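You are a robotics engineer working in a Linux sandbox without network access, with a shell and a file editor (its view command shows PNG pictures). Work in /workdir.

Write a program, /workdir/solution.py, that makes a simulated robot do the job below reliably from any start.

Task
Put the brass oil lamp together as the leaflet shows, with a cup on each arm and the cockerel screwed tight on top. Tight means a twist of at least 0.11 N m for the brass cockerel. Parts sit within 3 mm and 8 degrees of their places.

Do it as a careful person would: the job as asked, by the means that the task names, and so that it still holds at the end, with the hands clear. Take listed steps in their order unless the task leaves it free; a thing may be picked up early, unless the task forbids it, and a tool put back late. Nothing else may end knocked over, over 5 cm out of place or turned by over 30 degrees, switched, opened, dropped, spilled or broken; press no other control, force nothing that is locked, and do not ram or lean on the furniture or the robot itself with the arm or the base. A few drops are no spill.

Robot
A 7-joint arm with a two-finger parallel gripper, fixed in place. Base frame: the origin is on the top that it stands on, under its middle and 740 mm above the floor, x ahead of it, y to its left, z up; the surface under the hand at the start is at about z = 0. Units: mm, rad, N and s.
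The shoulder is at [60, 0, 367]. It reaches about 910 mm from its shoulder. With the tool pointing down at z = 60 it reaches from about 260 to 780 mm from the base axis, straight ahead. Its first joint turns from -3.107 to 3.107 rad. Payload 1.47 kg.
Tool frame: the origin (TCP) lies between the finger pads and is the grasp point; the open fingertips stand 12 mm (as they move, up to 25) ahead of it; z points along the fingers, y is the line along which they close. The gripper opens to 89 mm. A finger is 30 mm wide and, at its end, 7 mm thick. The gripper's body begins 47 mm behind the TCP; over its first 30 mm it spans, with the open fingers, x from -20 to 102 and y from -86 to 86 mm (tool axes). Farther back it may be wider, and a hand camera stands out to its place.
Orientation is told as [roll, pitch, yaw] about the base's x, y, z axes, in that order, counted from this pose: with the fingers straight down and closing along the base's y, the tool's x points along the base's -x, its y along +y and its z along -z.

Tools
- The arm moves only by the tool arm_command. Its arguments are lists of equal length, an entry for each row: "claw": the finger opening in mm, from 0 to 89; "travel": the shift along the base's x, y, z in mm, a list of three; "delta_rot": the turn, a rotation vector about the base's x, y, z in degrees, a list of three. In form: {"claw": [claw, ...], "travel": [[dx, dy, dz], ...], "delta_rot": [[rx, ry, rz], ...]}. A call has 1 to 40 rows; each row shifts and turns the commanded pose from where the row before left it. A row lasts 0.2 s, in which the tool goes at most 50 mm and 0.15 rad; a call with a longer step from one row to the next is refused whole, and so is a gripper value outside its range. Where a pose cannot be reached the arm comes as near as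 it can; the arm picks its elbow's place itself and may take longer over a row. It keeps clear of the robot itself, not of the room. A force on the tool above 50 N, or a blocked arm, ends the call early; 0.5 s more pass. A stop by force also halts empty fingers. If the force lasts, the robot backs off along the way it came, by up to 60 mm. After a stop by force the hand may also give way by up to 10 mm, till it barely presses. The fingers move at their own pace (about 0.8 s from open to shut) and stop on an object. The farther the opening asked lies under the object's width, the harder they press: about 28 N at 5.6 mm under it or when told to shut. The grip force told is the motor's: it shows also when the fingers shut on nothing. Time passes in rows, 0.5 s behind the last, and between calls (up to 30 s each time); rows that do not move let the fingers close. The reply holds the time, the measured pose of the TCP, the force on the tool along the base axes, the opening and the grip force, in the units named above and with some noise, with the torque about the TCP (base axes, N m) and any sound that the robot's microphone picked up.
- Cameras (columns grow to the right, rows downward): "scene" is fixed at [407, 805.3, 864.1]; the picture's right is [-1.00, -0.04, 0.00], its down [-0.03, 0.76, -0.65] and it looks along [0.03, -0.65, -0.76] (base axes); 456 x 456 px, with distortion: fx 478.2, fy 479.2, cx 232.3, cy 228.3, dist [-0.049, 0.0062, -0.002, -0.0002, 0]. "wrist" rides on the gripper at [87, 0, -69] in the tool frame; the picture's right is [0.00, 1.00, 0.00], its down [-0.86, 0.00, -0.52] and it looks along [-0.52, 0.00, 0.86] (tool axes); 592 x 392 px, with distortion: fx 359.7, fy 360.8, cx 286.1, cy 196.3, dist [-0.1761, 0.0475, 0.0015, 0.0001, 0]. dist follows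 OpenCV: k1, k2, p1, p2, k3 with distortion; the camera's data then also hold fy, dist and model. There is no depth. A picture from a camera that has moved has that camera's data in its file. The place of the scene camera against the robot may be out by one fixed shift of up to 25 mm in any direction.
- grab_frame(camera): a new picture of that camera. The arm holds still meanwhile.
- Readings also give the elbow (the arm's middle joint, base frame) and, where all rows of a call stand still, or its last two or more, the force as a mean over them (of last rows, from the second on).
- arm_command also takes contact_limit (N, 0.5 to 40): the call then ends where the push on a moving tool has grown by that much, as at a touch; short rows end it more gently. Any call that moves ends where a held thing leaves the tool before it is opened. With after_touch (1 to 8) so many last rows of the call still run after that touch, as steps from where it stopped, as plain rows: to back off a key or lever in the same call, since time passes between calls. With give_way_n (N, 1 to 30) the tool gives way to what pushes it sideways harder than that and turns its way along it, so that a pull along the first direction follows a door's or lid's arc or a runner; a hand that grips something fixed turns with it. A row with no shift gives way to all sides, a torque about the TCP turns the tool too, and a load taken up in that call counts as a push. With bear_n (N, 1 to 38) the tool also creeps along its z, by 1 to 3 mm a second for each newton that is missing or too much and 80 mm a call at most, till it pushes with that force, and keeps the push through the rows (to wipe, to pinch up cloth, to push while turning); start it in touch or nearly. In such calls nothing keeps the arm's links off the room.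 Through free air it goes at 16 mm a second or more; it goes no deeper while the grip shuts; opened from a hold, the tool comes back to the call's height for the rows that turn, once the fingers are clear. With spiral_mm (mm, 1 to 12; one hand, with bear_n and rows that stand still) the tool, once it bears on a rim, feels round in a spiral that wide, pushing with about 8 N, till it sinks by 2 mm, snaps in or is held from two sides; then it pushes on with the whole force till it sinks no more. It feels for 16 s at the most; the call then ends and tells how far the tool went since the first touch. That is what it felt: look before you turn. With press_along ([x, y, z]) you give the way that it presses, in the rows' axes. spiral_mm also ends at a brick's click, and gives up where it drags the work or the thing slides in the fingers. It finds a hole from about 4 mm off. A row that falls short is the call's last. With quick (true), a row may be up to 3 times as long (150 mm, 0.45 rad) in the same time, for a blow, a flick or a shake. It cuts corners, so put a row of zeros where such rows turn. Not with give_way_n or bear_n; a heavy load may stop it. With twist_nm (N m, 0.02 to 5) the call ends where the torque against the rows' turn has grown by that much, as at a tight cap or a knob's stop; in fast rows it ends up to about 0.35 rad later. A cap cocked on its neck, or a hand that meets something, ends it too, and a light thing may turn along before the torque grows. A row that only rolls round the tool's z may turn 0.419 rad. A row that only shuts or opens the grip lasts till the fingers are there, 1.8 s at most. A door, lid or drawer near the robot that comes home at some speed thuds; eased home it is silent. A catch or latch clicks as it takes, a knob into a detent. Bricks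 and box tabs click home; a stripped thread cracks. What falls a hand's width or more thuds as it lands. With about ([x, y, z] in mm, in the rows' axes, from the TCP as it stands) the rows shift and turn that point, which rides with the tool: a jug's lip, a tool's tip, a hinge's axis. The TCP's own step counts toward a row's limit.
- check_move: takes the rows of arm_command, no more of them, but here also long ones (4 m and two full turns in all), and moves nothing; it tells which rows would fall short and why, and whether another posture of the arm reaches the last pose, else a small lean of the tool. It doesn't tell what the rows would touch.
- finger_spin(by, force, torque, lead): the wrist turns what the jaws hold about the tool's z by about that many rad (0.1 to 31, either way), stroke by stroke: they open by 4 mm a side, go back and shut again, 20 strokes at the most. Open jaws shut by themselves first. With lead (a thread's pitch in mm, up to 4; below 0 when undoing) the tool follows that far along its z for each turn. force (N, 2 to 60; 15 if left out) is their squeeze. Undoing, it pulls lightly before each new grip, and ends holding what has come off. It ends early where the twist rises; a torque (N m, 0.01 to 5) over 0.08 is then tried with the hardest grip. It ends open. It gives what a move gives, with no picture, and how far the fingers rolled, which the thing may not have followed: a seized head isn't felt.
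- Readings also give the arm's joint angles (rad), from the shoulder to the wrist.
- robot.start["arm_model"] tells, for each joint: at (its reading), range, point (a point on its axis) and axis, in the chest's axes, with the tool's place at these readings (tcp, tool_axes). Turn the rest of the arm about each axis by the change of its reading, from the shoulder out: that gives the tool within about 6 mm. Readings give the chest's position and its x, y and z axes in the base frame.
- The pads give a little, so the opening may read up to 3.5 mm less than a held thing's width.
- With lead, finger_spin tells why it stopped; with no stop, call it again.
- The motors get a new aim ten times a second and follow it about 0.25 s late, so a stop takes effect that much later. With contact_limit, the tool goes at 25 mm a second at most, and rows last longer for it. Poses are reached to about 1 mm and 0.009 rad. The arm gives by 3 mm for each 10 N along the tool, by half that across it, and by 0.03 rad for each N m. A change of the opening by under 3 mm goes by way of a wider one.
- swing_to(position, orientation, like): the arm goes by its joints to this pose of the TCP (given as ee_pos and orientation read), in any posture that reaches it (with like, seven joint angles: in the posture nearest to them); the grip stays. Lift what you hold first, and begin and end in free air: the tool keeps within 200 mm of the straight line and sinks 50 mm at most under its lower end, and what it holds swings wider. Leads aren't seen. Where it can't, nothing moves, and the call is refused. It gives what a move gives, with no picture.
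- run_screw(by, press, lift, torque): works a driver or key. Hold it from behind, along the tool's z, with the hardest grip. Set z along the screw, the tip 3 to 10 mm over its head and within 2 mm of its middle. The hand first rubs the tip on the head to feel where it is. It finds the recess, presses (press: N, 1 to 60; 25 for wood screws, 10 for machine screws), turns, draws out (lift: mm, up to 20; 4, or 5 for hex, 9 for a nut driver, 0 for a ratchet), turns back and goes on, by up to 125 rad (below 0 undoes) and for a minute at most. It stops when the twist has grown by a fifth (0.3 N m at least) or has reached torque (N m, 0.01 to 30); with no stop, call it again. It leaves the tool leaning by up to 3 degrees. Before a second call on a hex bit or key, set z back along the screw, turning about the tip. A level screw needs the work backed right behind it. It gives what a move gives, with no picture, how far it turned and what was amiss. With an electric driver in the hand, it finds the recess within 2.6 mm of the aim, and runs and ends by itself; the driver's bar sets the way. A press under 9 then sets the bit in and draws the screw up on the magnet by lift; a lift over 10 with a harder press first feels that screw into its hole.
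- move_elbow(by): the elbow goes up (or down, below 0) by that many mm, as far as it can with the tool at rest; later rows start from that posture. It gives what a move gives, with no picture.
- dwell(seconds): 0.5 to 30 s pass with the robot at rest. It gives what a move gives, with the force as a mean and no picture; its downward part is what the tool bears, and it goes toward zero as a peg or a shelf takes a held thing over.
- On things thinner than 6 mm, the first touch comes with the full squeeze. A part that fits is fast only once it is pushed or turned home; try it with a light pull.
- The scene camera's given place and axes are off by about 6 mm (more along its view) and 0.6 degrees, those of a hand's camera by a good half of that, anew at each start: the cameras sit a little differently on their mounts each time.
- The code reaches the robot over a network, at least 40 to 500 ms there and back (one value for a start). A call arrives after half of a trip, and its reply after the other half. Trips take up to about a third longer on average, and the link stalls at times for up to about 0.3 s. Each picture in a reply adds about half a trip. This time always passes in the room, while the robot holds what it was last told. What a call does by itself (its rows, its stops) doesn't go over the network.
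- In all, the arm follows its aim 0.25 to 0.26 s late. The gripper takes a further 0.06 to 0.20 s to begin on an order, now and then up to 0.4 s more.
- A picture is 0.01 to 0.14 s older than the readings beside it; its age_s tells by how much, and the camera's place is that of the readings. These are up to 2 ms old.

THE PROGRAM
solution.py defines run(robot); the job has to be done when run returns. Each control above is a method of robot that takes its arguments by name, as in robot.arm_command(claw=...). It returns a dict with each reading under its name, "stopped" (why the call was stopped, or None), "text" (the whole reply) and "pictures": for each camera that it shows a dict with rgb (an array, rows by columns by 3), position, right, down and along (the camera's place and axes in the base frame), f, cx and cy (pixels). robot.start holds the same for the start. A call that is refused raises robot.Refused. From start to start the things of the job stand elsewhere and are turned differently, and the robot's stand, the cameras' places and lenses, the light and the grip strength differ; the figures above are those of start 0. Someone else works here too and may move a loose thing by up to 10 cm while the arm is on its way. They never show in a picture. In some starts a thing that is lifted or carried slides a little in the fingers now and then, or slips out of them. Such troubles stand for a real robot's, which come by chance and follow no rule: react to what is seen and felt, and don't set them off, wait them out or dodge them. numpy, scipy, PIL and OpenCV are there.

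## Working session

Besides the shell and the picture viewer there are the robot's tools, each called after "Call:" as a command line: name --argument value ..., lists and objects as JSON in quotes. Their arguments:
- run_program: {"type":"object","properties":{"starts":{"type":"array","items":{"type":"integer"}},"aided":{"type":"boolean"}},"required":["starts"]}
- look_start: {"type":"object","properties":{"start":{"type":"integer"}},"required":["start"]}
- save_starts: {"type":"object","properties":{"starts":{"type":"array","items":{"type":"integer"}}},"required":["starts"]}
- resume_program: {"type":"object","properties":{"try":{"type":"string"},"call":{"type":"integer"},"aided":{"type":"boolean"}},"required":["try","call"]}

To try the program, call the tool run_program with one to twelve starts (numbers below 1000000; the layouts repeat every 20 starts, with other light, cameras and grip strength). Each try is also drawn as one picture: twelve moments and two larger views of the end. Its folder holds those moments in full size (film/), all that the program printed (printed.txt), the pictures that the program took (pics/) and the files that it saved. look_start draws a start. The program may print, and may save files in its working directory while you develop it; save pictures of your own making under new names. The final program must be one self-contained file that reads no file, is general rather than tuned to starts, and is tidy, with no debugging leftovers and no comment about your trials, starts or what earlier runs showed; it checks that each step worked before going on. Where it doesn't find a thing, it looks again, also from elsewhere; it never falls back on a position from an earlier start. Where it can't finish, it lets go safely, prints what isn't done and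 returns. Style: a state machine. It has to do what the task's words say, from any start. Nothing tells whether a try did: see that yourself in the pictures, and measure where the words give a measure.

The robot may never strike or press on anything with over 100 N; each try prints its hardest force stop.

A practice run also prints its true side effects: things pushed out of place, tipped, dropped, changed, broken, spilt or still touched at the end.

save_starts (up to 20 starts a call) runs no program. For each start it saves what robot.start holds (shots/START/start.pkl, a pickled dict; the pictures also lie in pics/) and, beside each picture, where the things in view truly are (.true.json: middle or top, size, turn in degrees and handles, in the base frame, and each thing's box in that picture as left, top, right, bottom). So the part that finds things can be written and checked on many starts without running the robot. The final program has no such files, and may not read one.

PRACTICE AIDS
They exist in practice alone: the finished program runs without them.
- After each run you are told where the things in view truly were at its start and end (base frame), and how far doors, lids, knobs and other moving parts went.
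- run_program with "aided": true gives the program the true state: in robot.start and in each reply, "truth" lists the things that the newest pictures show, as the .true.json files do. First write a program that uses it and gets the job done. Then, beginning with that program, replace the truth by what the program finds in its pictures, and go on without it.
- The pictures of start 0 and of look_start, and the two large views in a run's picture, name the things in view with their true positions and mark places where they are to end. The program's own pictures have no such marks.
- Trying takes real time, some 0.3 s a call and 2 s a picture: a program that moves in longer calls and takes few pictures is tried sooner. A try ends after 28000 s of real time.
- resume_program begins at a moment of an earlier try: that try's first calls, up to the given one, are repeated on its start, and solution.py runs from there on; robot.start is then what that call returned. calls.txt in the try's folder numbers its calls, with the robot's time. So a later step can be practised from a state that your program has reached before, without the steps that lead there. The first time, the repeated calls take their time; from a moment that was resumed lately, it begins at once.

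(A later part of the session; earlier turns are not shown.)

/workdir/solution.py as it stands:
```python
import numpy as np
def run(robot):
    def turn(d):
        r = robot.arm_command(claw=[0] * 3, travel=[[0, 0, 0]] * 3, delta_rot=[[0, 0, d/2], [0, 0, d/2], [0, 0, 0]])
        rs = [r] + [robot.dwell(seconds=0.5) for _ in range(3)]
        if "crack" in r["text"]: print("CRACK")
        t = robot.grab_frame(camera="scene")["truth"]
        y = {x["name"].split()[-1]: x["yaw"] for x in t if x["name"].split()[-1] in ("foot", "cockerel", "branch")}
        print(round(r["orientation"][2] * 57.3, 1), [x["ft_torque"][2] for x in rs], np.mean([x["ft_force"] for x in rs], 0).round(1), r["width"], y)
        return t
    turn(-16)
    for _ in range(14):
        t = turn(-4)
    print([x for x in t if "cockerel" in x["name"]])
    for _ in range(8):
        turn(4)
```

```bash
cd /workdir && cat dev/build.sh && wc -l src/*.py && cat src/c_arm.py
```

```text
#!/bin/bash
# build.sh [final|extra.py]: joins src/*.py into solution.py; dev builds keep the "#dbg" lines and record every call in rec.pkl
cd /workdir; cat src/[a-z]_*.py > dev/sol.py
if [ "$1" = final ]; then grep -v '#dbg' dev/sol.py > solution.py; else cat dev/sol.py dev/recorder.py ${1:+dev/$1} > solution.py; fi
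python3 -c "import ast;ast.parse(open('/workdir/solution.py').read())"
  245 src/a_shapes.py
  453 src/b_vision.py
  359 src/c_arm.py
  699 src/d_job.py
 1756 total
# ---------------------------------------------------------------- kinematics and room

class Chain:
    """The arm's kinematics, for many postures at once."""

    def __init__(self, start):
        model, chest = start["arm_model"], np.array(start["chest position"])
        self.zero, self.limits = np.array(model["at"]), np.array(model["range"])
        self.pivots, self.axes = np.array(model["point"]) + chest, np.array(model["axis"])
        self.axes /= norm(self.axes)[:, None]
        self.cross = np.array([np.cross(np.eye(3), axis) for axis in self.axes])
        self.tool = pose(model["tcp"] + chest, Rotation.from_matrix(np.transpose(model["tool_axes"])).as_rotvec())
        self.shoulder = self.pivots[1]

    def forward(self, Q):
        """Tool poses, and a point and an axis of each joint."""
        turns = np.atleast_2d(Q) - self.zero
        R, t = np.tile(np.eye(3), (len(turns), 1, 1)), np.zeros((len(turns), 3))
        pivots, axes = [], []
        for angle, pivot, axis, K in zip(turns.T[:, :, None, None], self.pivots, self.axes, self.cross):
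            pivots.append(R @ pivot + t)
            axes.append(R @ axis)
            R = R @ (np.eye(3) + np.sin(angle) * K + (1 - np.cos(angle)) * K @ K)
            t = pivots[-1] - R @ pivot
        T = np.tile(np.eye(4), (len(turns), 1, 1))
        T[:, :3, :3], T[:, :3, 3] = R, t
        return T @ self.tool, np.stack(pivots, 1), np.stack(axes, 1)

    @staticmethod
    def jacobian(T, pivots, axes):
        return np.concatenate([np.cross(axes, T[:, None, :3, 3] - pivots) / 300, axes], 2).transpose(0, 2, 1)

    def solve(self, goals, Q, ease=0):
        """Postures near Q for the tool poses, and which of them are good: on target and not contorted.
        For ease steps they also drift away from joint limits and towards a raised elbow."""
        Q = np.array(Q, float)
        low, high = self.limits.T
        for step in range(ease + 10):
            T, pivots, axes = self.forward(Q)
            miss = np.c_[(goals[:, :3, 3] - T[:, :3, 3]) / 300, turn_between(T, goals)]
            J = self.jacobian(T, pivots, axes)
            solver = J.transpose(0, 2, 1) @ np.linalg.inv(J @ J.transpose(0, 2, 1) + 3e-4 * np.eye(6))
            wish = np.zeros_like(Q)
            if step < ease:
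                wish += 1.5 * ((low + 0.55 - Q).clip(0) - (Q - high + 0.55).clip(0))
                wish[:, 2] -= 0.12 * Q[:, 2]
            change = wish + (solver @ (miss[..., None] - J @ wish[..., None]))[..., 0]
            Q = (Q + change / np.maximum(1, np.abs(change).max(1, keepdims=True) / 0.4)).clip(low + 0.06, high - 0.06)
        return Q, (norm(miss) < 0.003) & (Q[:, 1] > -1.05) & (np.abs(Q[:, 4]) < 2.1) & (Q[:, 5] > 0.05)

    def strain(self, Q):
        """How awkward postures are: near joint limits or a singularity, folded, or with the elbow aside."""
        T, pivots, axes = self.forward(Q)
        slack = np.minimum(Q - self.limits[:, 0], self.limits[:, 1] - Q)
        agility = np.linalg.svd(self.jacobian(T, pivots, axes), compute_uv=False)[:, -1]
        reach, elbow = (pivots[:, k, :2] - self.shoulder[:2] for k in (4, 3))
        aside = np.abs(reach[:, 0] * elbow[:, 1] - reach[:, 1] * elbow[:, 0]) / np.maximum(norm(reach), 1)
        return (3 * ((1 - slack / 0.4).clip(0) ** 2).sum(1) + 5 * (1 - agility / 0.2).clip(0) ** 2
                + 4 * (Q[:, 5] - 2.0).clip(0) + aside / 300)


# Balls that cover the forearm: how far back from the wrist, how far aside along the sixth joint's axis, radius.
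FOREARM = np.array([(300, 0, 62), (250, 0, 58), (200, 0, 54), (150, 0, 52), (110, 30, 50), (60, 65, 48), (0, 70, 50),
                    (0, 0, 54)], float)


def robot_stand():
    """Points on the robot's own plate, which overhangs the table, and on its base column and pole."""
    x, y = np.linspace(-130, 135, 40), np.linspace(-130, 205, 49)
    points = [grid(x[::3], y[::3], (70, 100)), grid(x, y[[0, -1]], (70, 85, 100)), grid(x[[0, -1]], y, (70, 85, 100))]
    for x, y, radius, top in ((60, 0, 72, 440), (-105, 175, 35, 900)):
        a, z = grid(np.arange(0, 6.2, 0.5), np.arange(100, top, 25)).T
        points.append(np.c_[x + radius * np.cos(a), y + radius * np.sin(a), z])
    return np.vstack(points)


class Room:
    """What the arm must keep clear of."""

    def __init__(self, chain):
        self.chain = chain
        self.things = []
        self.leaflet = None
        self.clutter = np.zeros((0, 3))
        self.fixed = robot_stand()
        self.fence = None
        self.floor = 0.0

    def furnish(self, clutter):
        """Adds the leaflet and clutter, and fences off the wall behind the leaflet and both ends of the work."""
        leaflet = self.leaflet
        self.clutter = np.unique(np.vstack([self.clutter, clutter]).round(), axis=0)
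        x, up = grid(np.linspace(-1, 1, 22) * (LEAFLET_WIDTH / 2 + 8), np.linspace(0, 1, 15)).T
        sheet = np.c_[x, up * LEAFLET_DEPTH - 6, up * LEAFLET_HEIGHT + 4]
        self.fixed = np.vstack([robot_stand(), apply(leaflet, sheet), self.clutter])
        along = [apply(inverse(leaflet), t.position)[0] + side for t in self.things for side in (-140, 140)]
        along += [apply(inverse(leaflet), (0, 0, 0))[0] + side for side in (-200, 200)]
        along += [-LEAFLET_WIDTH / 2, LEAFLET_WIDTH / 2]
        self.fence = (min(along), max(along), LEAFLET_DEPTH + 45)

    def avoid(self, place, radius, top):
        """Keeps the arm out of an upright cylinder until the room is next furnished."""
        self.fixed = np.vstack([self.fixed, place + skin(turned([(radius, 0), (radius, top), (0, top)]), 12.0)])

    def obstacles(self, skip=()):
        return cKDTree(np.vstack([self.fixed] + [apply(t.T, SKINS[t.kind]) for t in self.things
                                                 if t.where != "hand" and t not in skip]), balanced_tree=False)

    def gaps(self, Q, opening, obstacles, load=None):
        """For each posture, the room to spare round the fingers, the hand, the arm and a load (thing, grip)."""
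        fingers, body = finger_boxes(opening), body_boxes(opening)
        boxes = np.vstack([fingers, body])
        margins = np.r_[np.full(len(fingers), 2.0), np.full(len(body), 7.0)]
        centres, halves, corners = boxes.mean(1), np.ptp(boxes, axis=1) / 2, box_corners(boxes)
        radii = np.r_[95, 55, FOREARM[:, 2]]
        for T, pivots, axes in zip(*self.chain.forward(Q)):
            hand = apply(T, corners)
            balls = np.vstack([pivots[3], pivots[5:].mean(0), pivots[4] - FOREARM[:, :2] @ axes[4:6]])
            gap = [25.0, (hand[..., 2].min(1) - margins).min() - self.floor, (balls[:, 2] - radii).min(),
                   (obstacles.query(balls, distance_upper_bound=120)[0] - radii).min()]
            if self.fence:
                x, y, _ = apply(inverse(self.leaflet), np.vstack([hand.reshape(-1, 3), balls])).T
                size = np.r_[np.zeros(len(x) - len(radii)), radii - 15]
                gap.append(np.min([x - self.fence[0], self.fence[1] - x, self.fence[2] - y] - size) + 10)
            local = (obstacles.data[obstacles.data[:, 2] > hand[..., 2].min() - 32] - T[:3, 3]) @ T[:3, :3]
            near = local[(np.abs(local - (28, 0, -135)) < (115, 120, 190)).all(1)]
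            if len(near):
                gap.append((norm((np.abs(near[:, None] - centres) - halves).clip(0)) - margins).min())
            if load:
                body = apply(T @ load[1], SKINS[load[0].kind][::3])
                gap += [obstacles.query(body, distance_upper_bound=30)[0].min() - 4, body[:, 2].min()]
            yield min(gap)

    def is_clear(self, Q, opening, obstacles, spare, load=None):
        Q = np.atleast_2d(Q)
        coarse_first = np.argsort(np.arange(len(Q)) % 4, kind="stable")
        return all(gap >= spare for gap in self.gaps(Q[coarse_first], opening, obstacles, load))

    def can_lift(self, thing, shift):
        """Whether a thing comes away along a straight line without nearing anything."""
        obstacles, body = self.obstacles([thing]), apply(thing.T, SKINS[thing.kind])
        gaps = [obstacles.query(body + step, distance_upper_bound=20)[0].min()
                for step in np.linspace(0 * shift, shift, 12)]
        return min(gaps) > min(gaps[0] - 1, 10)


# ---------------------------------------------------------------- moving

class Arm:
    """Plans and makes moves, and keeps the newest readings."""

    CAMERA = np.array([86.7, 0.0, -69.3])
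    SPARE = 14.0

    def __init__(self, robot):
        self.robot, self.reading = robot, robot.start
        self.chain = Chain(robot.start)
        self.room = Room(self.chain)
        self.claw = 89.0
        self.load = self.haven = None
        self.trail, self.refused = [], []
        picture = robot.start["pictures"]["wrist"]
        self.offset = picture["position"] - apply(self.T, self.CAMERA)
        self.mount = inverse(self.T) @ View(picture, offset=self.offset).stated

    @property
    def T(self):
        T = pose(self.reading["ee_pos"], Rotation.from_euler("xyz", self.reading["orientation"]).as_rotvec())
        T[:3, :3] = T[:3, :3] @ FINGERS_DOWN
        return T

    @property
    def q(self):
        return np.array(self.reading["joint angles"])

    @property
    def opening(self):
        return self.reading["width"]

    def call(self, name, **arguments):
        """Runs a control of the robot and returns why it stopped early, if it did."""
        try:
            self.reading = getattr(self.robot, name)(**arguments)
        except self.robot.Refused as refusal:
            raise NoWay(f"{name} was refused: {refusal}") from None
        if self.load and self.claw == 0 and self.opening < 4:
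            raise Slipped()
        return self.reading["stopped"]

    def rows(self, shift=(0, 0, 0), turn=(0, 0, 0), count=1, rest=0):
        """The rows of an even move, followed by some that stand still."""
        still = [[0.0, 0.0, 0.0]] * rest
        return dict(claw=[float(self.claw)] * (count + rest),
                    travel=[(np.array(shift) / count).tolist()] * count + still,
                    delta_rot=[(np.degrees(turn) / count).tolist()] * count + still)

    def line(self, T, pace=25.0, rest=0, **options):
        """Moves straight to a pose, at pace mm a row."""
        shift, turn = T[:3, 3] - self.T[:3, 3], turn_between(self.T, T)
        count = int(max(min(norm(shift) / pace, 38), norm(turn) / 0.1)) + 1
        return self.call("arm_command", **self.rows(shift, turn, count, rest), **options)

    def back_off(self):
        """Goes straight back to the place in free air where the last travel ended."""
        if self.haven is not None:
            self.line(pose(self.haven - self.T[:3, 3]) @ self.T, pace=12)

    def grip(self, claw):
        self.claw = float(np.clip(claw, 0, 89))
        self.call("arm_command", **self.rows())

    def swing(self, T, like):
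        angles = Rotation.from_matrix(T[:3, :3] @ FINGERS_DOWN).as_euler("xyz")
        stopped = self.call("swing_to", position=T[:3, 3].tolist(), orientation=angles.tolist(), like=like.tolist())
        if stopped:
            raise Trouble(f"a swing was stopped: {stopped}")

    def settle(self, T, within):
        """Brings the tool exactly to a pose close by."""
        aim = T.copy()
        for attempt in range(3):
            miss = T[:3, 3] - self.T[:3, 3]
            if norm(miss[:2]) < within and abs(miss[2]) < 1.5 and norm(turn_between(self.T, T)) < 0.008:
                return
            if attempt:
                aim[:3, 3] += 0.5 * miss
            self.swing(aim, self.q)

    def picture(self):
        view = View(self.robot.grab_frame(camera="wrist")["pictures"]["wrist"], self.T, self.opening, self.offset)
        view.tool = view.stated @ inverse(self.mount)
        return view

    def postures(self, paths, costs, opening, skip=(), load=None):
        """Yields (cost, number of the path, posture at its start), best first, for paths that can be followed.
        A path is a pose in free air and the pose that is reached from it along a straight line."""
        if not paths:
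            return
        starts, ends = (np.array(poses) for poses in zip(*paths))
        seeds = np.array([[-a, -0.1, a, 2.1, 0, 1.0, roll] for a in (0, 0.9, -0.9) for roll in (-2, 0, 2)])
        which = np.repeat(np.arange(len(paths)), len(seeds))
        Q = np.tile(seeds, (len(paths), 1))
        Q[:, 0] += bearing((ends[which, :3, 3] - 200 * ends[which, :3, 2] - self.chain.shoulder).T)
        Q, good = self.chain.solve(ends[which], Q, ease=30)
        good[np.setdiff1d(np.arange(len(Q)), np.unique(np.c_[which, np.round(Q / 0.3)], axis=0,
                                                       return_index=True)[1])] = False
        which, track = which[good], [Q[good]]
        if not len(which):
            return
        good = np.ones(len(which), bool)
        steps = int(norm(ends[:, :3, 3] - starts[:, :3, 3]).max() / 20) + 1
        for share in np.linspace(0, 1, steps + 1)[1:]:
            Q, reached = self.chain.solve(ends[which] + share * (starts[which] - ends[which]), track[-1])
            good &= reached & (np.abs(Q - track[-1]).max(1) < 0.3)
            track.append(Q)
        total = (np.array(costs)[which] + np.max([self.chain.strain(Q) for Q in track], 0)
                 + 0.12 * norm((track[-1] - self.q) * [1, 1, 1, 1, 1, 1, 0.5]))
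        track = np.stack(track, 1)
        near, everything = self.room.obstacles(skip), self.room.obstacles()
        arriving = opening if load else self.opening
        for k in np.argsort(total):
            if (good[k] and total[k] < 9 and self.room.is_clear(track[k], opening, near, 0)
                    and self.room.is_clear(track[k, -1], arriving, everything, self.SPARE + 2, load)):
                yield total[k], which[k], track[k, -1]

    def stations(self, goal):
        """Postures to pass through on the way to a goal: round both ends, on arcs at several heights,
        and back along the way that the arm came."""
        ends = self.chain.forward([self.q, goal])[0]
        poses, seeds = [], []
        for T, q in zip(ends, (self.q, goal)):
            for shift in (-80 * T[:3, 2], -160 * T[:3, 2], (80, 0, 50), (-80, 0, 50), (0, 80, 50), (0, -80, 50)):
                poses.append(pose(shift) @ T)
                seeds.append(q)
        between = np.linspace(self.q, goal, int(np.abs(goal - self.q).max() / 0.5) + 3)
        headings = [heading_of(T) for T in self.chain.forward(between)[0]]
        polar = np.linspace(*[(norm(d[:2]), bearing(d), T[2, 3], tilt_of(T))
                              for T in ends for d in [T[:3, 3] - self.chain.shoulder]], len(between))
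        for height, out in itertools.product((170, 250, 330, 410), (0, 90, -110)):
            for (r, a, z, tilt), heading, q in zip(polar, headings, between):
                place = self.chain.shoulder[:2] + (r + out) * np.array([np.cos(a), np.sin(a)])
                poses.append(tool_pose((*place, max(z, height)), heading, tilt))
                seeds.append(q)
        Q, good = self.chain.solve(np.array(poses), seeds)
        Q = np.unique(np.vstack([between[1:-1], Q[good], *self.trail]), axis=0)
        return Q[[not self.was_refused(q) for q in Q]]

    def was_refused(self, q):
        return any(norm((q - other)[:6]) < 0.25 for other in self.refused)

    def route(self, goal):
        """Postures that lead clear of everything to a goal, with a load kept about level."""
        obstacles = self.room.obstacles()
        spare = min(self.SPARE, *(g - 1 for g in self.room.gaps([self.q], self.opening, obstacles, self.load)))

        def direct(a, b):
            Q = np.linspace(a, b, int(np.abs(b - a).max() / 0.04) + 3)
            T = self.chain.forward(Q)[0]
            places, tips = T[:, :3, 3], T[:, 2, :3]
            return (norm(places - np.linspace(places[0], places[-1], len(Q))).max() < 110
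                    and places[:, 2].min() > min(places[[0, -1], 2]) - 25
                    and (not self.load or norm(tips - np.linspace(tips[0], tips[-1], len(Q))).max() < 0.4)
                    and self.room.is_clear(Q, self.opening, obstacles, spare if a is here else self.SPARE, self.load))

        here = self.q
        if direct(here, goal):
            return [goal]
        nodes = self.stations(goal)
        free = np.array(list(self.room.gaps(nodes, self.opening, obstacles, self.load))) > self.SPARE + 2
        nodes = [here, goal, *nodes[free]]
        apart = norm(np.array(nodes)[:, None] - np.array(nodes))
        lengths, passed = 0.5 + apart + 0.2 * apart ** 2, set()
        for _ in range(150):
            way = [1]
            before = dijkstra(lengths, indices=0, return_predecessors=True)[1]
            while way[0] > 0:
                way.insert(0, before[way[0]])
            if way[0] < 0:
                break
            legs = list(zip(way, way[1:]))
            for a, b in [legs[-1]] + legs[:-1]:
                if (a, b) not in passed and not direct(nodes[a], nodes[b]):
                    lengths[a, b] = 0
                    break
                passed.add((a, b))
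            else:
                return [nodes[k] for k in way[1:]]
        return None

    def travel(self, options):
        """Goes to the first of some (tag, pose, posture) that there is a way to, and returns its tag."""
        self.haven, self.refused = None, []
        for tag, T, goal in itertools.islice(options, 10):
            while not self.was_refused(goal) and len(self.refused) < 8 and (way := self.route(goal)):
                self.trail = self.trail[-4:] + [self.q] + way[:-1]
                for q in way:
                    try:
                        self.swing(T if q is goal else self.chain.forward(q)[0][0], q)
                    except NoWay:
                        self.refused.append(q)
                        break
                else:
                    if norm(self.T[:3, 3] - T[:3, 3]) < 6:
                        self.haven = T[:3, 3]
                        return tag
                    self.refused.append(goal)
        raise NoWay("no clear way")

    def aim_at(self, target, distance, headings, tilts, cost):
        """Takes the camera to look at a point, from the handiest of the given sides."""
        poses, costs = [], []
        for (rank, tilt), heading in itertools.product(enumerate(tilts), headings):
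            T = tool_pose((0, 0, 0), heading, tilt)
            poses.append(pose(target - apply(T @ self.mount, (0, -0.1 * distance, distance))) @ T)
            costs.append(0.5 * rank + cost(heading))
        found = self.postures([(T, T) for T in poses], costs, self.opening, load=self.load)
        self.travel((None, poses[k], q) for _, k, q in found)
```

```bash
cd /workdir && cat solution.py | head -80; ls runs | tail -30
```

```text
import numpy as np
def run(robot):
    def turn(d):
        r = robot.arm_command(claw=[0] * 3, travel=[[0, 0, 0]] * 3, delta_rot=[[0, 0, d/2], [0, 0, d/2], [0, 0, 0]])
        rs = [r] + [robot.dwell(seconds=0.5) for _ in range(3)]
        if "crack" in r["text"]: print("CRACK")
        t = robot.grab_frame(camera="scene")["truth"]
        y = {x["name"].split()[-1]: x["yaw"] for x in t if x["name"].split()[-1] in ("foot", "cockerel", "branch")}
        print(round(r["orientation"][2] * 57.3, 1), [x["ft_torque"][2] for x in rs], np.mean([x["ft_force"] for x in rs], 0).round(1), r["width"], y)
        return t
    turn(-16)
    for _ in range(14):
        t = turn(-4)
    print([x for x in t if "cockerel" in x["name"]])
    for _ in range(8):
        turn(4)
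019_start46
019_start48
019_start49
019_start50
019_start51
019_start52
019_start57
019_start58
019_start59
020_start49
020_start50
020_start62
020_start63
020_start67
020_start69
021_start60
021_start61
021_start64
021_start65
021_start66
021_start68
021_start71
021_start72
021_start73
021_start74
021_start75
021_start76
022_start76
023_start76
024_start76
```

```bash
cd /workdir && dev/build.sh && sed -n 1,380p src/d_job.py
```

```text
# ---------------------------------------------------------------- the job

# How far a part may be from where it is thought to be, as shifts and turns.
RESTING = np.array([10.0, 10.0, 0.2, 0.002, 0.002, 0.2])
LYING = np.array([10.0, 10.0, 1.0, 0.04, 0.04, 0.2])
ON_LAMP = np.array([1.0, 1.0, 2.0, 0.01, 0.01, 0.2])
ALL_ROUND = deg(np.arange(0, 360, 15))


class Hold:
    """A way to hold a part: its width between the pads, the tool's tilt against its axis, and the point of the pads
    (tool x, and back from their end) that lies on that axis at a height. A grip is its pose in the tool frame.
    A hold that is not exact only serves to move the part on the table."""

    def __init__(self, width, tilt, x, height, headings=ALL_ROUND, back=0.0, slack=20.0, exact=True):
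        self.width, self.opening, self.height, self.exact = width, width + slack, height, exact
        self.tilt = tilt  #dbg
        T = tool_pose((0, 0, 0), 0.0, deg(tilt))
        T[:3, 3] = height * UP - apply(T, (x, 0, fingertip(width) - back))
        self.grips = [inverse(spin(heading) @ T) for heading in headings]


def fallen_holds(kind, width, height, headings=ALL_ROUND, slack=20.0):
    """Holds across a part that lies on the table: as deep as the table allows, then some for a tight spot."""
    rest = Thing(kind, pose(turn=(*RESTS[kind][0], 0))).settle()
    room = apply(rest.T, height * UP)[2] - 4
    return [Hold(width, side * np.degrees(lean(rest.T) + t), 0, height, headings,
                 min((room - 15 * abs(np.sin(t))) / np.cos(t), 14) - less, slack - 3 * less)
            for less in (0, 4) for t in deg([-25, -10, -40, 10, 30, 50]) for side in (-1, 1)]


# Parts are held deep between the pads, and aslant if they go far down the rod, so that the rod passes the hand.
HOLDS = {
    "pan": [Hold(26, t, 12 * np.sign(t), 7.5) for t in (40, 38, -40, 20, 0, -20)],
    "column": [Hold(28, t, t / 5, 45) for t in (40, 37, -40, 20, 0, -20, -55)],
    "branch": [Hold(27.4, t, x, height, ARM_ANGLES + turn) for t, x, height, turn in (
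        (28, 15.8, 8.8, 0), (35, 16.2, 11.3, 0), (-28, -15.8, 8.8, np.pi), (35, 5.2, 17, np.pi), (-35, -5.2, 17, 0),
        (0, 12, 8, 0), (0, -12, 8, np.pi))],
    "bead": [Hold(32, t, 11 * np.tanh(t / 22), 5) for t in (15, 0, 30, -15, -30, -45)],
    "cockerel": [Hold(10, t, t / 5, 30, deg([0, 180])) for t in (0, 20, -20, 35, -40, -55)]
    + [Hold(29.6, t, 11 * np.tanh(t / 22), 5, deg([18, -18, 162, 198])) for t in (0, 25, -25, -45)]
    + [Hold(50.5, t, t / 5, 43, deg([90, -90]), exact=False) for t in (0, -25, 25, -45, 45)],
    "cup": [Hold(46, t, t / 5, 15) for t in (15, 0, 30, -15, -30, 40, -45, -55)],
}
FALLEN_HOLDS = {
    "column": fallen_holds("column", 38, 21),
    "bead": fallen_holds("bead", 33, 19),
    "cockerel": fallen_holds("cockerel", 29.6, 9, deg([90, -90]), slack=36)
    + [Hold(10, t, 0, 40, deg([0, 180]), back=12) for t in (-55, -70, 55, 70, -90, 90, -115, 115)],
    "cup": HOLDS["cup"][2:] + fallen_holds("cup", 46, 27) + [Hold(23.7, t, 10, 10) for t in (-145, -160)],
}
NUT_HOLD = Hold(29.6, 0, 0, 5.5, deg([0, 180]), slack=36)
HANDY = 430.0
HOVER = 24.0
SCREWED = 190.0
TIGHT = 0.24
LAST_ROLL = 1.3
PATIENCE = 14

State = Enum("State", "SURVEY SEARCH CALIBRATE CHOOSE MEASURE PICK CARRY LOWER RELEASE VERIFY SCREW INSPECT "
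                      "DROPPED RECOVER PUT_DOWN GIVE_UP FINISH")


def depth_of(kind):
    """How far a part goes down its rod or peg."""
    return PEG_TOP - PEG_FOOT if kind == "cup" else ROD_TOP - SEAT[kind]


def holds_for(thing):
    return (HOLDS if thing.upright else FALLEN_HOLDS)[thing.kind]


def leeway(thing):
    return ON_LAMP if thing.where == "lamp" else RESTING if thing.upright else LYING


class Job:
    """The state machine: each state is the method of its name, and returns the next state."""

    def __init__(self, robot):
        self.arm, self.eye = Arm(robot), Eye()
        self.room = self.arm.room
        self.things = self.room.things
        self.foot = self.part = self.hold = self.seat = self.likeness = None
        self.centre, self.lost_at = work_centre(robot.start), None
        self.views, self.homes, self.dead_ends = [], [], []
        self.fumbles = Counter()
        self.early = self.tight = self.doubt = False
        self.setbacks = 0

    def run(self, state=State.SURVEY):
        while state is not State.FINISH:
            checkpoint(self, state)  #dbg
            dbg(state.name, self.part.kind if self.part else "", self.arm.reading["clock"])  #dbg
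            try:
                state = getattr(self, state.name.lower())()
            except Slipped:
                print(f"The {self.part.kind} slipped from the fingers.")
                dbg("SLIPPED", self.arm.T[:3, 3], self.arm.reading["text"].splitlines()[-1][:60])  #dbg
                self.arm.load = None
                state = State.RELEASE if state is State.LOWER else State.DROPPED
            except Trouble as trouble:
                print(f"{state.name}: {trouble}")
                dbg("TROUBLE", trouble)  #dbg
                self.setbacks += 1
                state = State.RECOVER if self.setbacks <= PATIENCE else State.GIVE_UP

    # ------------------------------------------------------------ what is known

    def seated(self):
        return [t for t in self.things if t.where == "lamp"]

    def loose(self):
        return [t for t in self.things if t.where == "table" and t is not self.foot]

    def located(self):
        """The things whose places are known, which those on a lost foot are not."""
        return [t for t in self.things if t.where != "lamp" or self.foot in self.things]

    def besides(self, thing):
        return [t for t in self.things if t is not thing]

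    def missing(self):
        return list((Counter(PARTS) - Counter(t.kind for t in self.things)).elements())

    def named(self, kind):
        return next(t for t in self.things if t.kind == kind)

    def lamp(self, without=None):
        """The foot with all that is on it, as one thing."""
        on_foot = [apply(inverse(self.foot.T) @ t.T, p) for t in self.seated() if t is not without for p in t.pieces]
        return Thing("foot", self.foot.T, pieces=SHAPES["foot"] + on_foot)

    def add(self, thing):
        if thing.kind == "foot":
            for part in self.seated():
                part.T = thing.T @ inverse(self.foot.T) @ part.T
            self.foot, self.doubt = thing, self.eye.calibrated
        self.things.append(thing)

    def lose(self, thing):
        """Forgets a thing that is not where it was, and the loose things near it, which it may have pushed."""
        print(f"Looking for the {thing.kind}.")
        self.lost_at = thing.position * [1, 1, 0]
        near = [t for t in self.loose() if norm(t.position - self.lost_at) < 120 + thing.radius]
        self.things[:] = [t for t in self.besides(thing) if t not in near]
        self.setbacks += 1
        return State.SEARCH

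    # ------------------------------------------------------------ looking

    def look(self):
        return self.eye.correct(self.arm.picture())

    def look_round(self, target, distance, tilts, count=2):
        """Pictures of a point from sides that lie across each other."""
        used, views = [], []

        def repeats(heading):
            return sum(3 * np.cos(heading - u) ** 2 + 0.5 * np.cos(heading - u) for u in used) / max(len(used), 1)

        for _ in range(count):
            self.arm.aim_at(target, distance, ALL_ROUND, deg(tilts), repeats)
            used.append(heading_of(self.arm.T))
            views.append(self.look())
        return views

    def unknown(self, views):
        """For each view, the pixels in which no new part is to be looked for."""
        sheet = leaflet_sheet(self.room.leaflet, 5)
        return [self.eye.blocked(view, self.located()) | view.fingers(14) | view.mask([sheet]) for view in views]

    def models(self):
        """The missing parts as they may stand and, once things have been handled, lie."""
        for kind in dict.fromkeys(self.missing()):
            if kind == "foot" and self.foot:
                yield self.lamp()
            else:
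                rests = RESTS.get(kind, []) if self.setbacks else []
                yield from (Thing(kind, pose(turn=(x, y, 0))).settle() for x, y in ((0, 0), *rests))

    def identify(self, views):
        """Adds those missing parts whose outlines the views show; at each place the one that fits best."""
        guesses = guess_parts(views, self.unknown(views), list(self.models()))
        while guesses:
            lead, first = guesses[0]
            rivals = [g for g in guesses if norm((g[1].middle - first.middle)[:2]) < 25 and g[0] > lead - 0.12]
            guesses, found, known = [g for g in guesses if g not in rivals], [], self.located()
            for match, thing in rivals:
                if thing.kind in self.missing() and all(
                        norm((thing.middle - t.middle)[:2]) > 0.5 * (thing.radius + t.radius) for t in known):
                    share, length = copy(self.eye).fit([thing], views, RESTING, known,
                                                       calibrate=not self.eye.calibrated)
                    dbg("  guess", thing.kind, thing.position, np.degrees(lean(thing.T)).round(), round(match, 2), share, length)  #dbg
                    if share[0] > 0.5 and length[0] > 110:
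                        score = match + 0.4 * min(share[0], 0.8) + 0.02 * thing.upright
                        found.append((score, Thing(thing.kind, thing.T).settle()))
            if found:
                self.add(max(found, key=lambda f: f[0])[1])
        if self.things and not self.eye.calibrated:
            self.eye.fit(self.things, self.views, RESTING, calibrate=True)
        self.room.furnish(find_clutter(views, self.unknown(views), self.centre))

    def refit(self, thing, reach):
        """A thing as the newest views show it, tried at other turns too if it fits poorly, and how well it fits."""
        best = (0.0, thing)
        for angle in sorted(thing.spins, key=lambda a: abs(wrap(a))):
            trial = thing.spun(angle)
            share, _ = self.eye.fit([trial], self.views, leeway(thing), self.besides(thing), reach)
            best = max(best, (share[0], trial), key=lambda b: b[0])
            if best[0] > 0.7:
                break
        return best[1], best[0]

    def sits(self, part):
        """Whether a part is seen in its place on the lamp, if need be at a second look."""
        for again in (False, True):
            if again:
                self.views = self.look_round(part.middle, 230, (35, 45, 20, 5), 3)
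            seen, share = self.refit(part, reach=4)
            dbg(part.kind, np.array([share]), seen.position - self.foot.position, np.degrees(turn_between(part.T, seen.T)))  #dbg
            if share > 0.4 and norm(seen.position - part.position) < 4 and lean(seen.T) < deg(8):
                if part.kind == "branch":
                    part.T = seen.T
                elif part.kind == "cockerel":
                    part.T = raised(pose(self.foot.position), seen.position[2]) @ spin(bearing(seen.T[:2, 0]))
                    self.tight &= part.position[2] < SCREWED + 3
                return True
        return False

    def follow_load(self):
        """Takes a picture and measures in it how far the part has slid in the fingers."""
        view, grip = self.look(), self.likeness.grip
        slide = self.likeness.slide(view)
        d = inverse(grip) @ slide @ grip  #dbg
        dbg("in hand", self.arm.opening, d[:3, 3], np.degrees(turn_between(np.eye(4), d)).round(1), round(self.likeness.score, 2))  #dbg
        self.arm.load = self.part, slide @ grip
        self.part.T = view.tool @ slide @ grip
        return view

    # ------------------------------------------------------------ planning

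    def seats(self, kind):
        """The free places on the lamp for a part of this kind."""
        if kind != "cup":
            return [self.foot.position + SEAT[kind] * UP]
        return [p for p in apply(self.named("branch").T, PEGS) if all(norm(t.position - p) > 25 for t in self.seated())]

    def spots(self, part):
        """Free places on the table, between those where the parts stood; the handiest first."""
        places = np.array([(a + b) / 2 for a, b in itertools.combinations_with_replacement(self.homes, 2)])
        points = self.room.obstacles([part]).data
        room = cKDTree(points[points[:, 2] < 200, :2]).query(places[:, :2])[0] - max(part.radius, part.height / 2)
        awkward = self.unhandy(places) - 2 * np.minimum(room, 110)
        return [places[k] for k in np.argsort(awkward) if room[k] > 12]

    def unhandy(self, places):
        """How far places are from the distance at which the arm works best."""
        return np.abs(norm((places - self.arm.chain.shoulder)[..., :2]) - HANDY)

    def placings(self, part, hold, grip, goals, depth, costs=0.0):
        """Yields (the part's pose, tool pose over it, posture) for the ways to lower a part so held to a goal."""
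        paths = [(raised(end, depth + HOVER), end) for end in goals @ inverse(grip)]
        for _, k, q in self.arm.postures(paths, np.zeros(len(paths)) + costs, hold.opening, [part], (part, grip)):
            yield goals[k], paths[k][0], q

    def onto_lamp(self, part, hold, grip):
        """The ways to seat a part. The branch is so turned that none of its pegs is too near or too far for a cup."""
        goals = [pose(seat) @ spin(a) for seat in self.seats(part.kind) for a in ALL_ROUND]
        worst = np.array([max(*self.unhandy(apply(T, PEGS)), 100) for T in goals])
        costs = (worst - worst.min()) / 3.5 if part.kind == "branch" else 0.0
        return self.placings(part, hold, grip, goals, depth_of(part.kind), costs)

    def onto_table(self, part, hold, grip):
        """The ways to stand a part on the table, and after them those to lay it down."""
        spots = self.spots(part)[:12]
        for angle in deg([0, 80, -80, 105, -105, 40, -40]):
            rest = part.at(pose(turn=angle * grip[1, :3])).settle()
            tips = apply(rest.T @ inverse(grip), box_corners(finger_boxes(hold.width)))[..., 2].min()
            rest.T = raised(rest.T, np.clip(4 - tips, 0, 12))
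            for few in (spots[:4], spots[4:]):
                goals = [pose(spot - rest.middle * [1, 1, 0]) @ rest.spun(a).T for spot in few for a in ALL_ROUND]
                yield from itertools.islice(self.placings(part, hold, grip, goals, 15), 4)

    def takings(self, part, hold):
        """Yields (cost, tool pose at the part, tool pose over it, posture) for the ways to get a hold:
        from straight above, from higher up, or along the fingers."""
        lift = part.corners[:, 2].max() + 35 - apply(part.T, hold.height * UP)[2]
        tips = box_corners(finger_boxes(hold.opening))
        ends = [end for end in part.T @ inverse(hold.grips)
                if abs(end[2, 1]) < 0.4 and end[2, 2] < -0.5 and apply(end, tips)[..., 2].min() > 2]
        paths = [(pose(lift * way) @ end, end) for end in ends for way in (UP, 2.2 * UP, end[:3, 2] / end[2, 2])]
        costs = [extra + 3 * abs(end[2, 1]) for end in ends for extra in (0, 0.5, 1)]
        for cost, k, q in self.arm.postures(paths, costs, hold.opening, [part]):
            over, end = paths[k]
            tried = any(norm((over - T)[:3, 3]) < 8 and norm(turn_between(over, T)) < 0.1 for T in self.dead_ends)
            if not tried and self.room.can_lift(part, (over - end)[:3, 3]):
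                yield cost, end, over, q

    def can_take(self, part):
        return any(next(self.takings(part, hold), None) for hold in holds_for(part))

    def in_the_way_of(self, part):
        """If a part cannot be taken, the nearest loose part that can."""
        if self.can_take(part):
            return None
        near = sorted(self.loose(), key=lambda t: norm(t.middle - part.middle))[1:]
        return next((t for t in near if norm(t.middle - part.middle) < 160 and self.can_take(t)), None)

    def cut_off_by(self, part):
        """A loose part that can be taken now, but no longer with this one on the lamp, however it sits there."""
        known = list(self.things)
        placed = [part.at(pose(seat) @ spin(a)) for seat in self.seats(part.kind)
                  for a in SPINS.get(part.kind, [0])[::3]]
        for later in self.loose():
            if later is not part:
                self.things[:] = self.besides(part) + placed
                cut_off = not self.can_take(later)
                self.things[:] = known
                if cut_off and self.can_take(later):
                    return later
        return None

    def pickings(self, part):
        """Yields ((hold, tool pose at the part, whether that hold serves for the lamp), tool pose over it, posture).
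        Easy ways come first, and last those that only serve to bring the part to a handier spot."""
        holds = holds_for(part)
        first = self.fumbles[part.kind] % len(holds)
        later = []
        for hold in holds[first:] + holds[:first]:
            ways = list(itertools.islice(self.takings(part, hold), 2))
            serves = bool(ways and hold.exact and not self.early
                          and next(self.onto_lamp(part, hold, hold.grips[0]), None))
            for cost, end, over, q in ways:
                if serves and cost < 1.8:
                    yield (hold, end, True), over, q
                else:
                    later.append((cost + 4 * (not serves), ((hold, end, serves), over, q)))
        yield from (option for _, option in sorted(later, key=lambda o: o[0]))

    # ------------------------------------------------------------ handling

    def rise(self, height):
        """Takes the hand straight up, as far as that goes, until all of it is above a height, and opens it."""
        arm = self.arm
        lowest = apply(arm.T, box_corners(np.vstack([finger_boxes(89), body_boxes(89)])))[..., 2].min()
        if lowest < height:
            arm.line(raised(arm.T, height - lowest), pace=30)
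        if arm.claw < 89:
            arm.grip(89)

    def close_on(self, hold):
        """Shuts the fingers and tells whether they have found the width of a hold."""
        self.arm.grip(0)
        dbg("width", self.arm.opening, self.arm.reading["grip_force"], self.arm.reading["ft_force"], self.arm.reading["ft_torque"])  #dbg
        return -4.5 < self.arm.opening - hold.width < 2.5

    def let_go(self, where):
        self.part.T, self.part.where, self.arm.load = self.seat, where, None
        self.arm.grip(self.hold.opening)

    def height(self):
        """How far the held part is above its seat."""
        return (self.arm.T @ self.arm.load[1])[2, 3] - self.seat[2, 3]

    def over_seat(self, height):
        """The tool's pose with the held part so high above its seat."""
        return raised(self.seat, height) @ inverse(self.arm.load[1])

    def sink(self):
        """Lowers the held part on its rod or peg, and tells whether it came to rest where it should."""
        arm, depth = self.arm, depth_of(self.part.kind)
        nudges = [{}, {"spiral_mm": 4}, {}]
        for _ in range(16):
            before = self.height()
            if before > max(depth - 4, 4):
                aim, pace, limit = depth - 7, 2, 4
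            elif before > 8:
                aim, pace, limit = max(before - 40, 5), 5, 7
            else:
```

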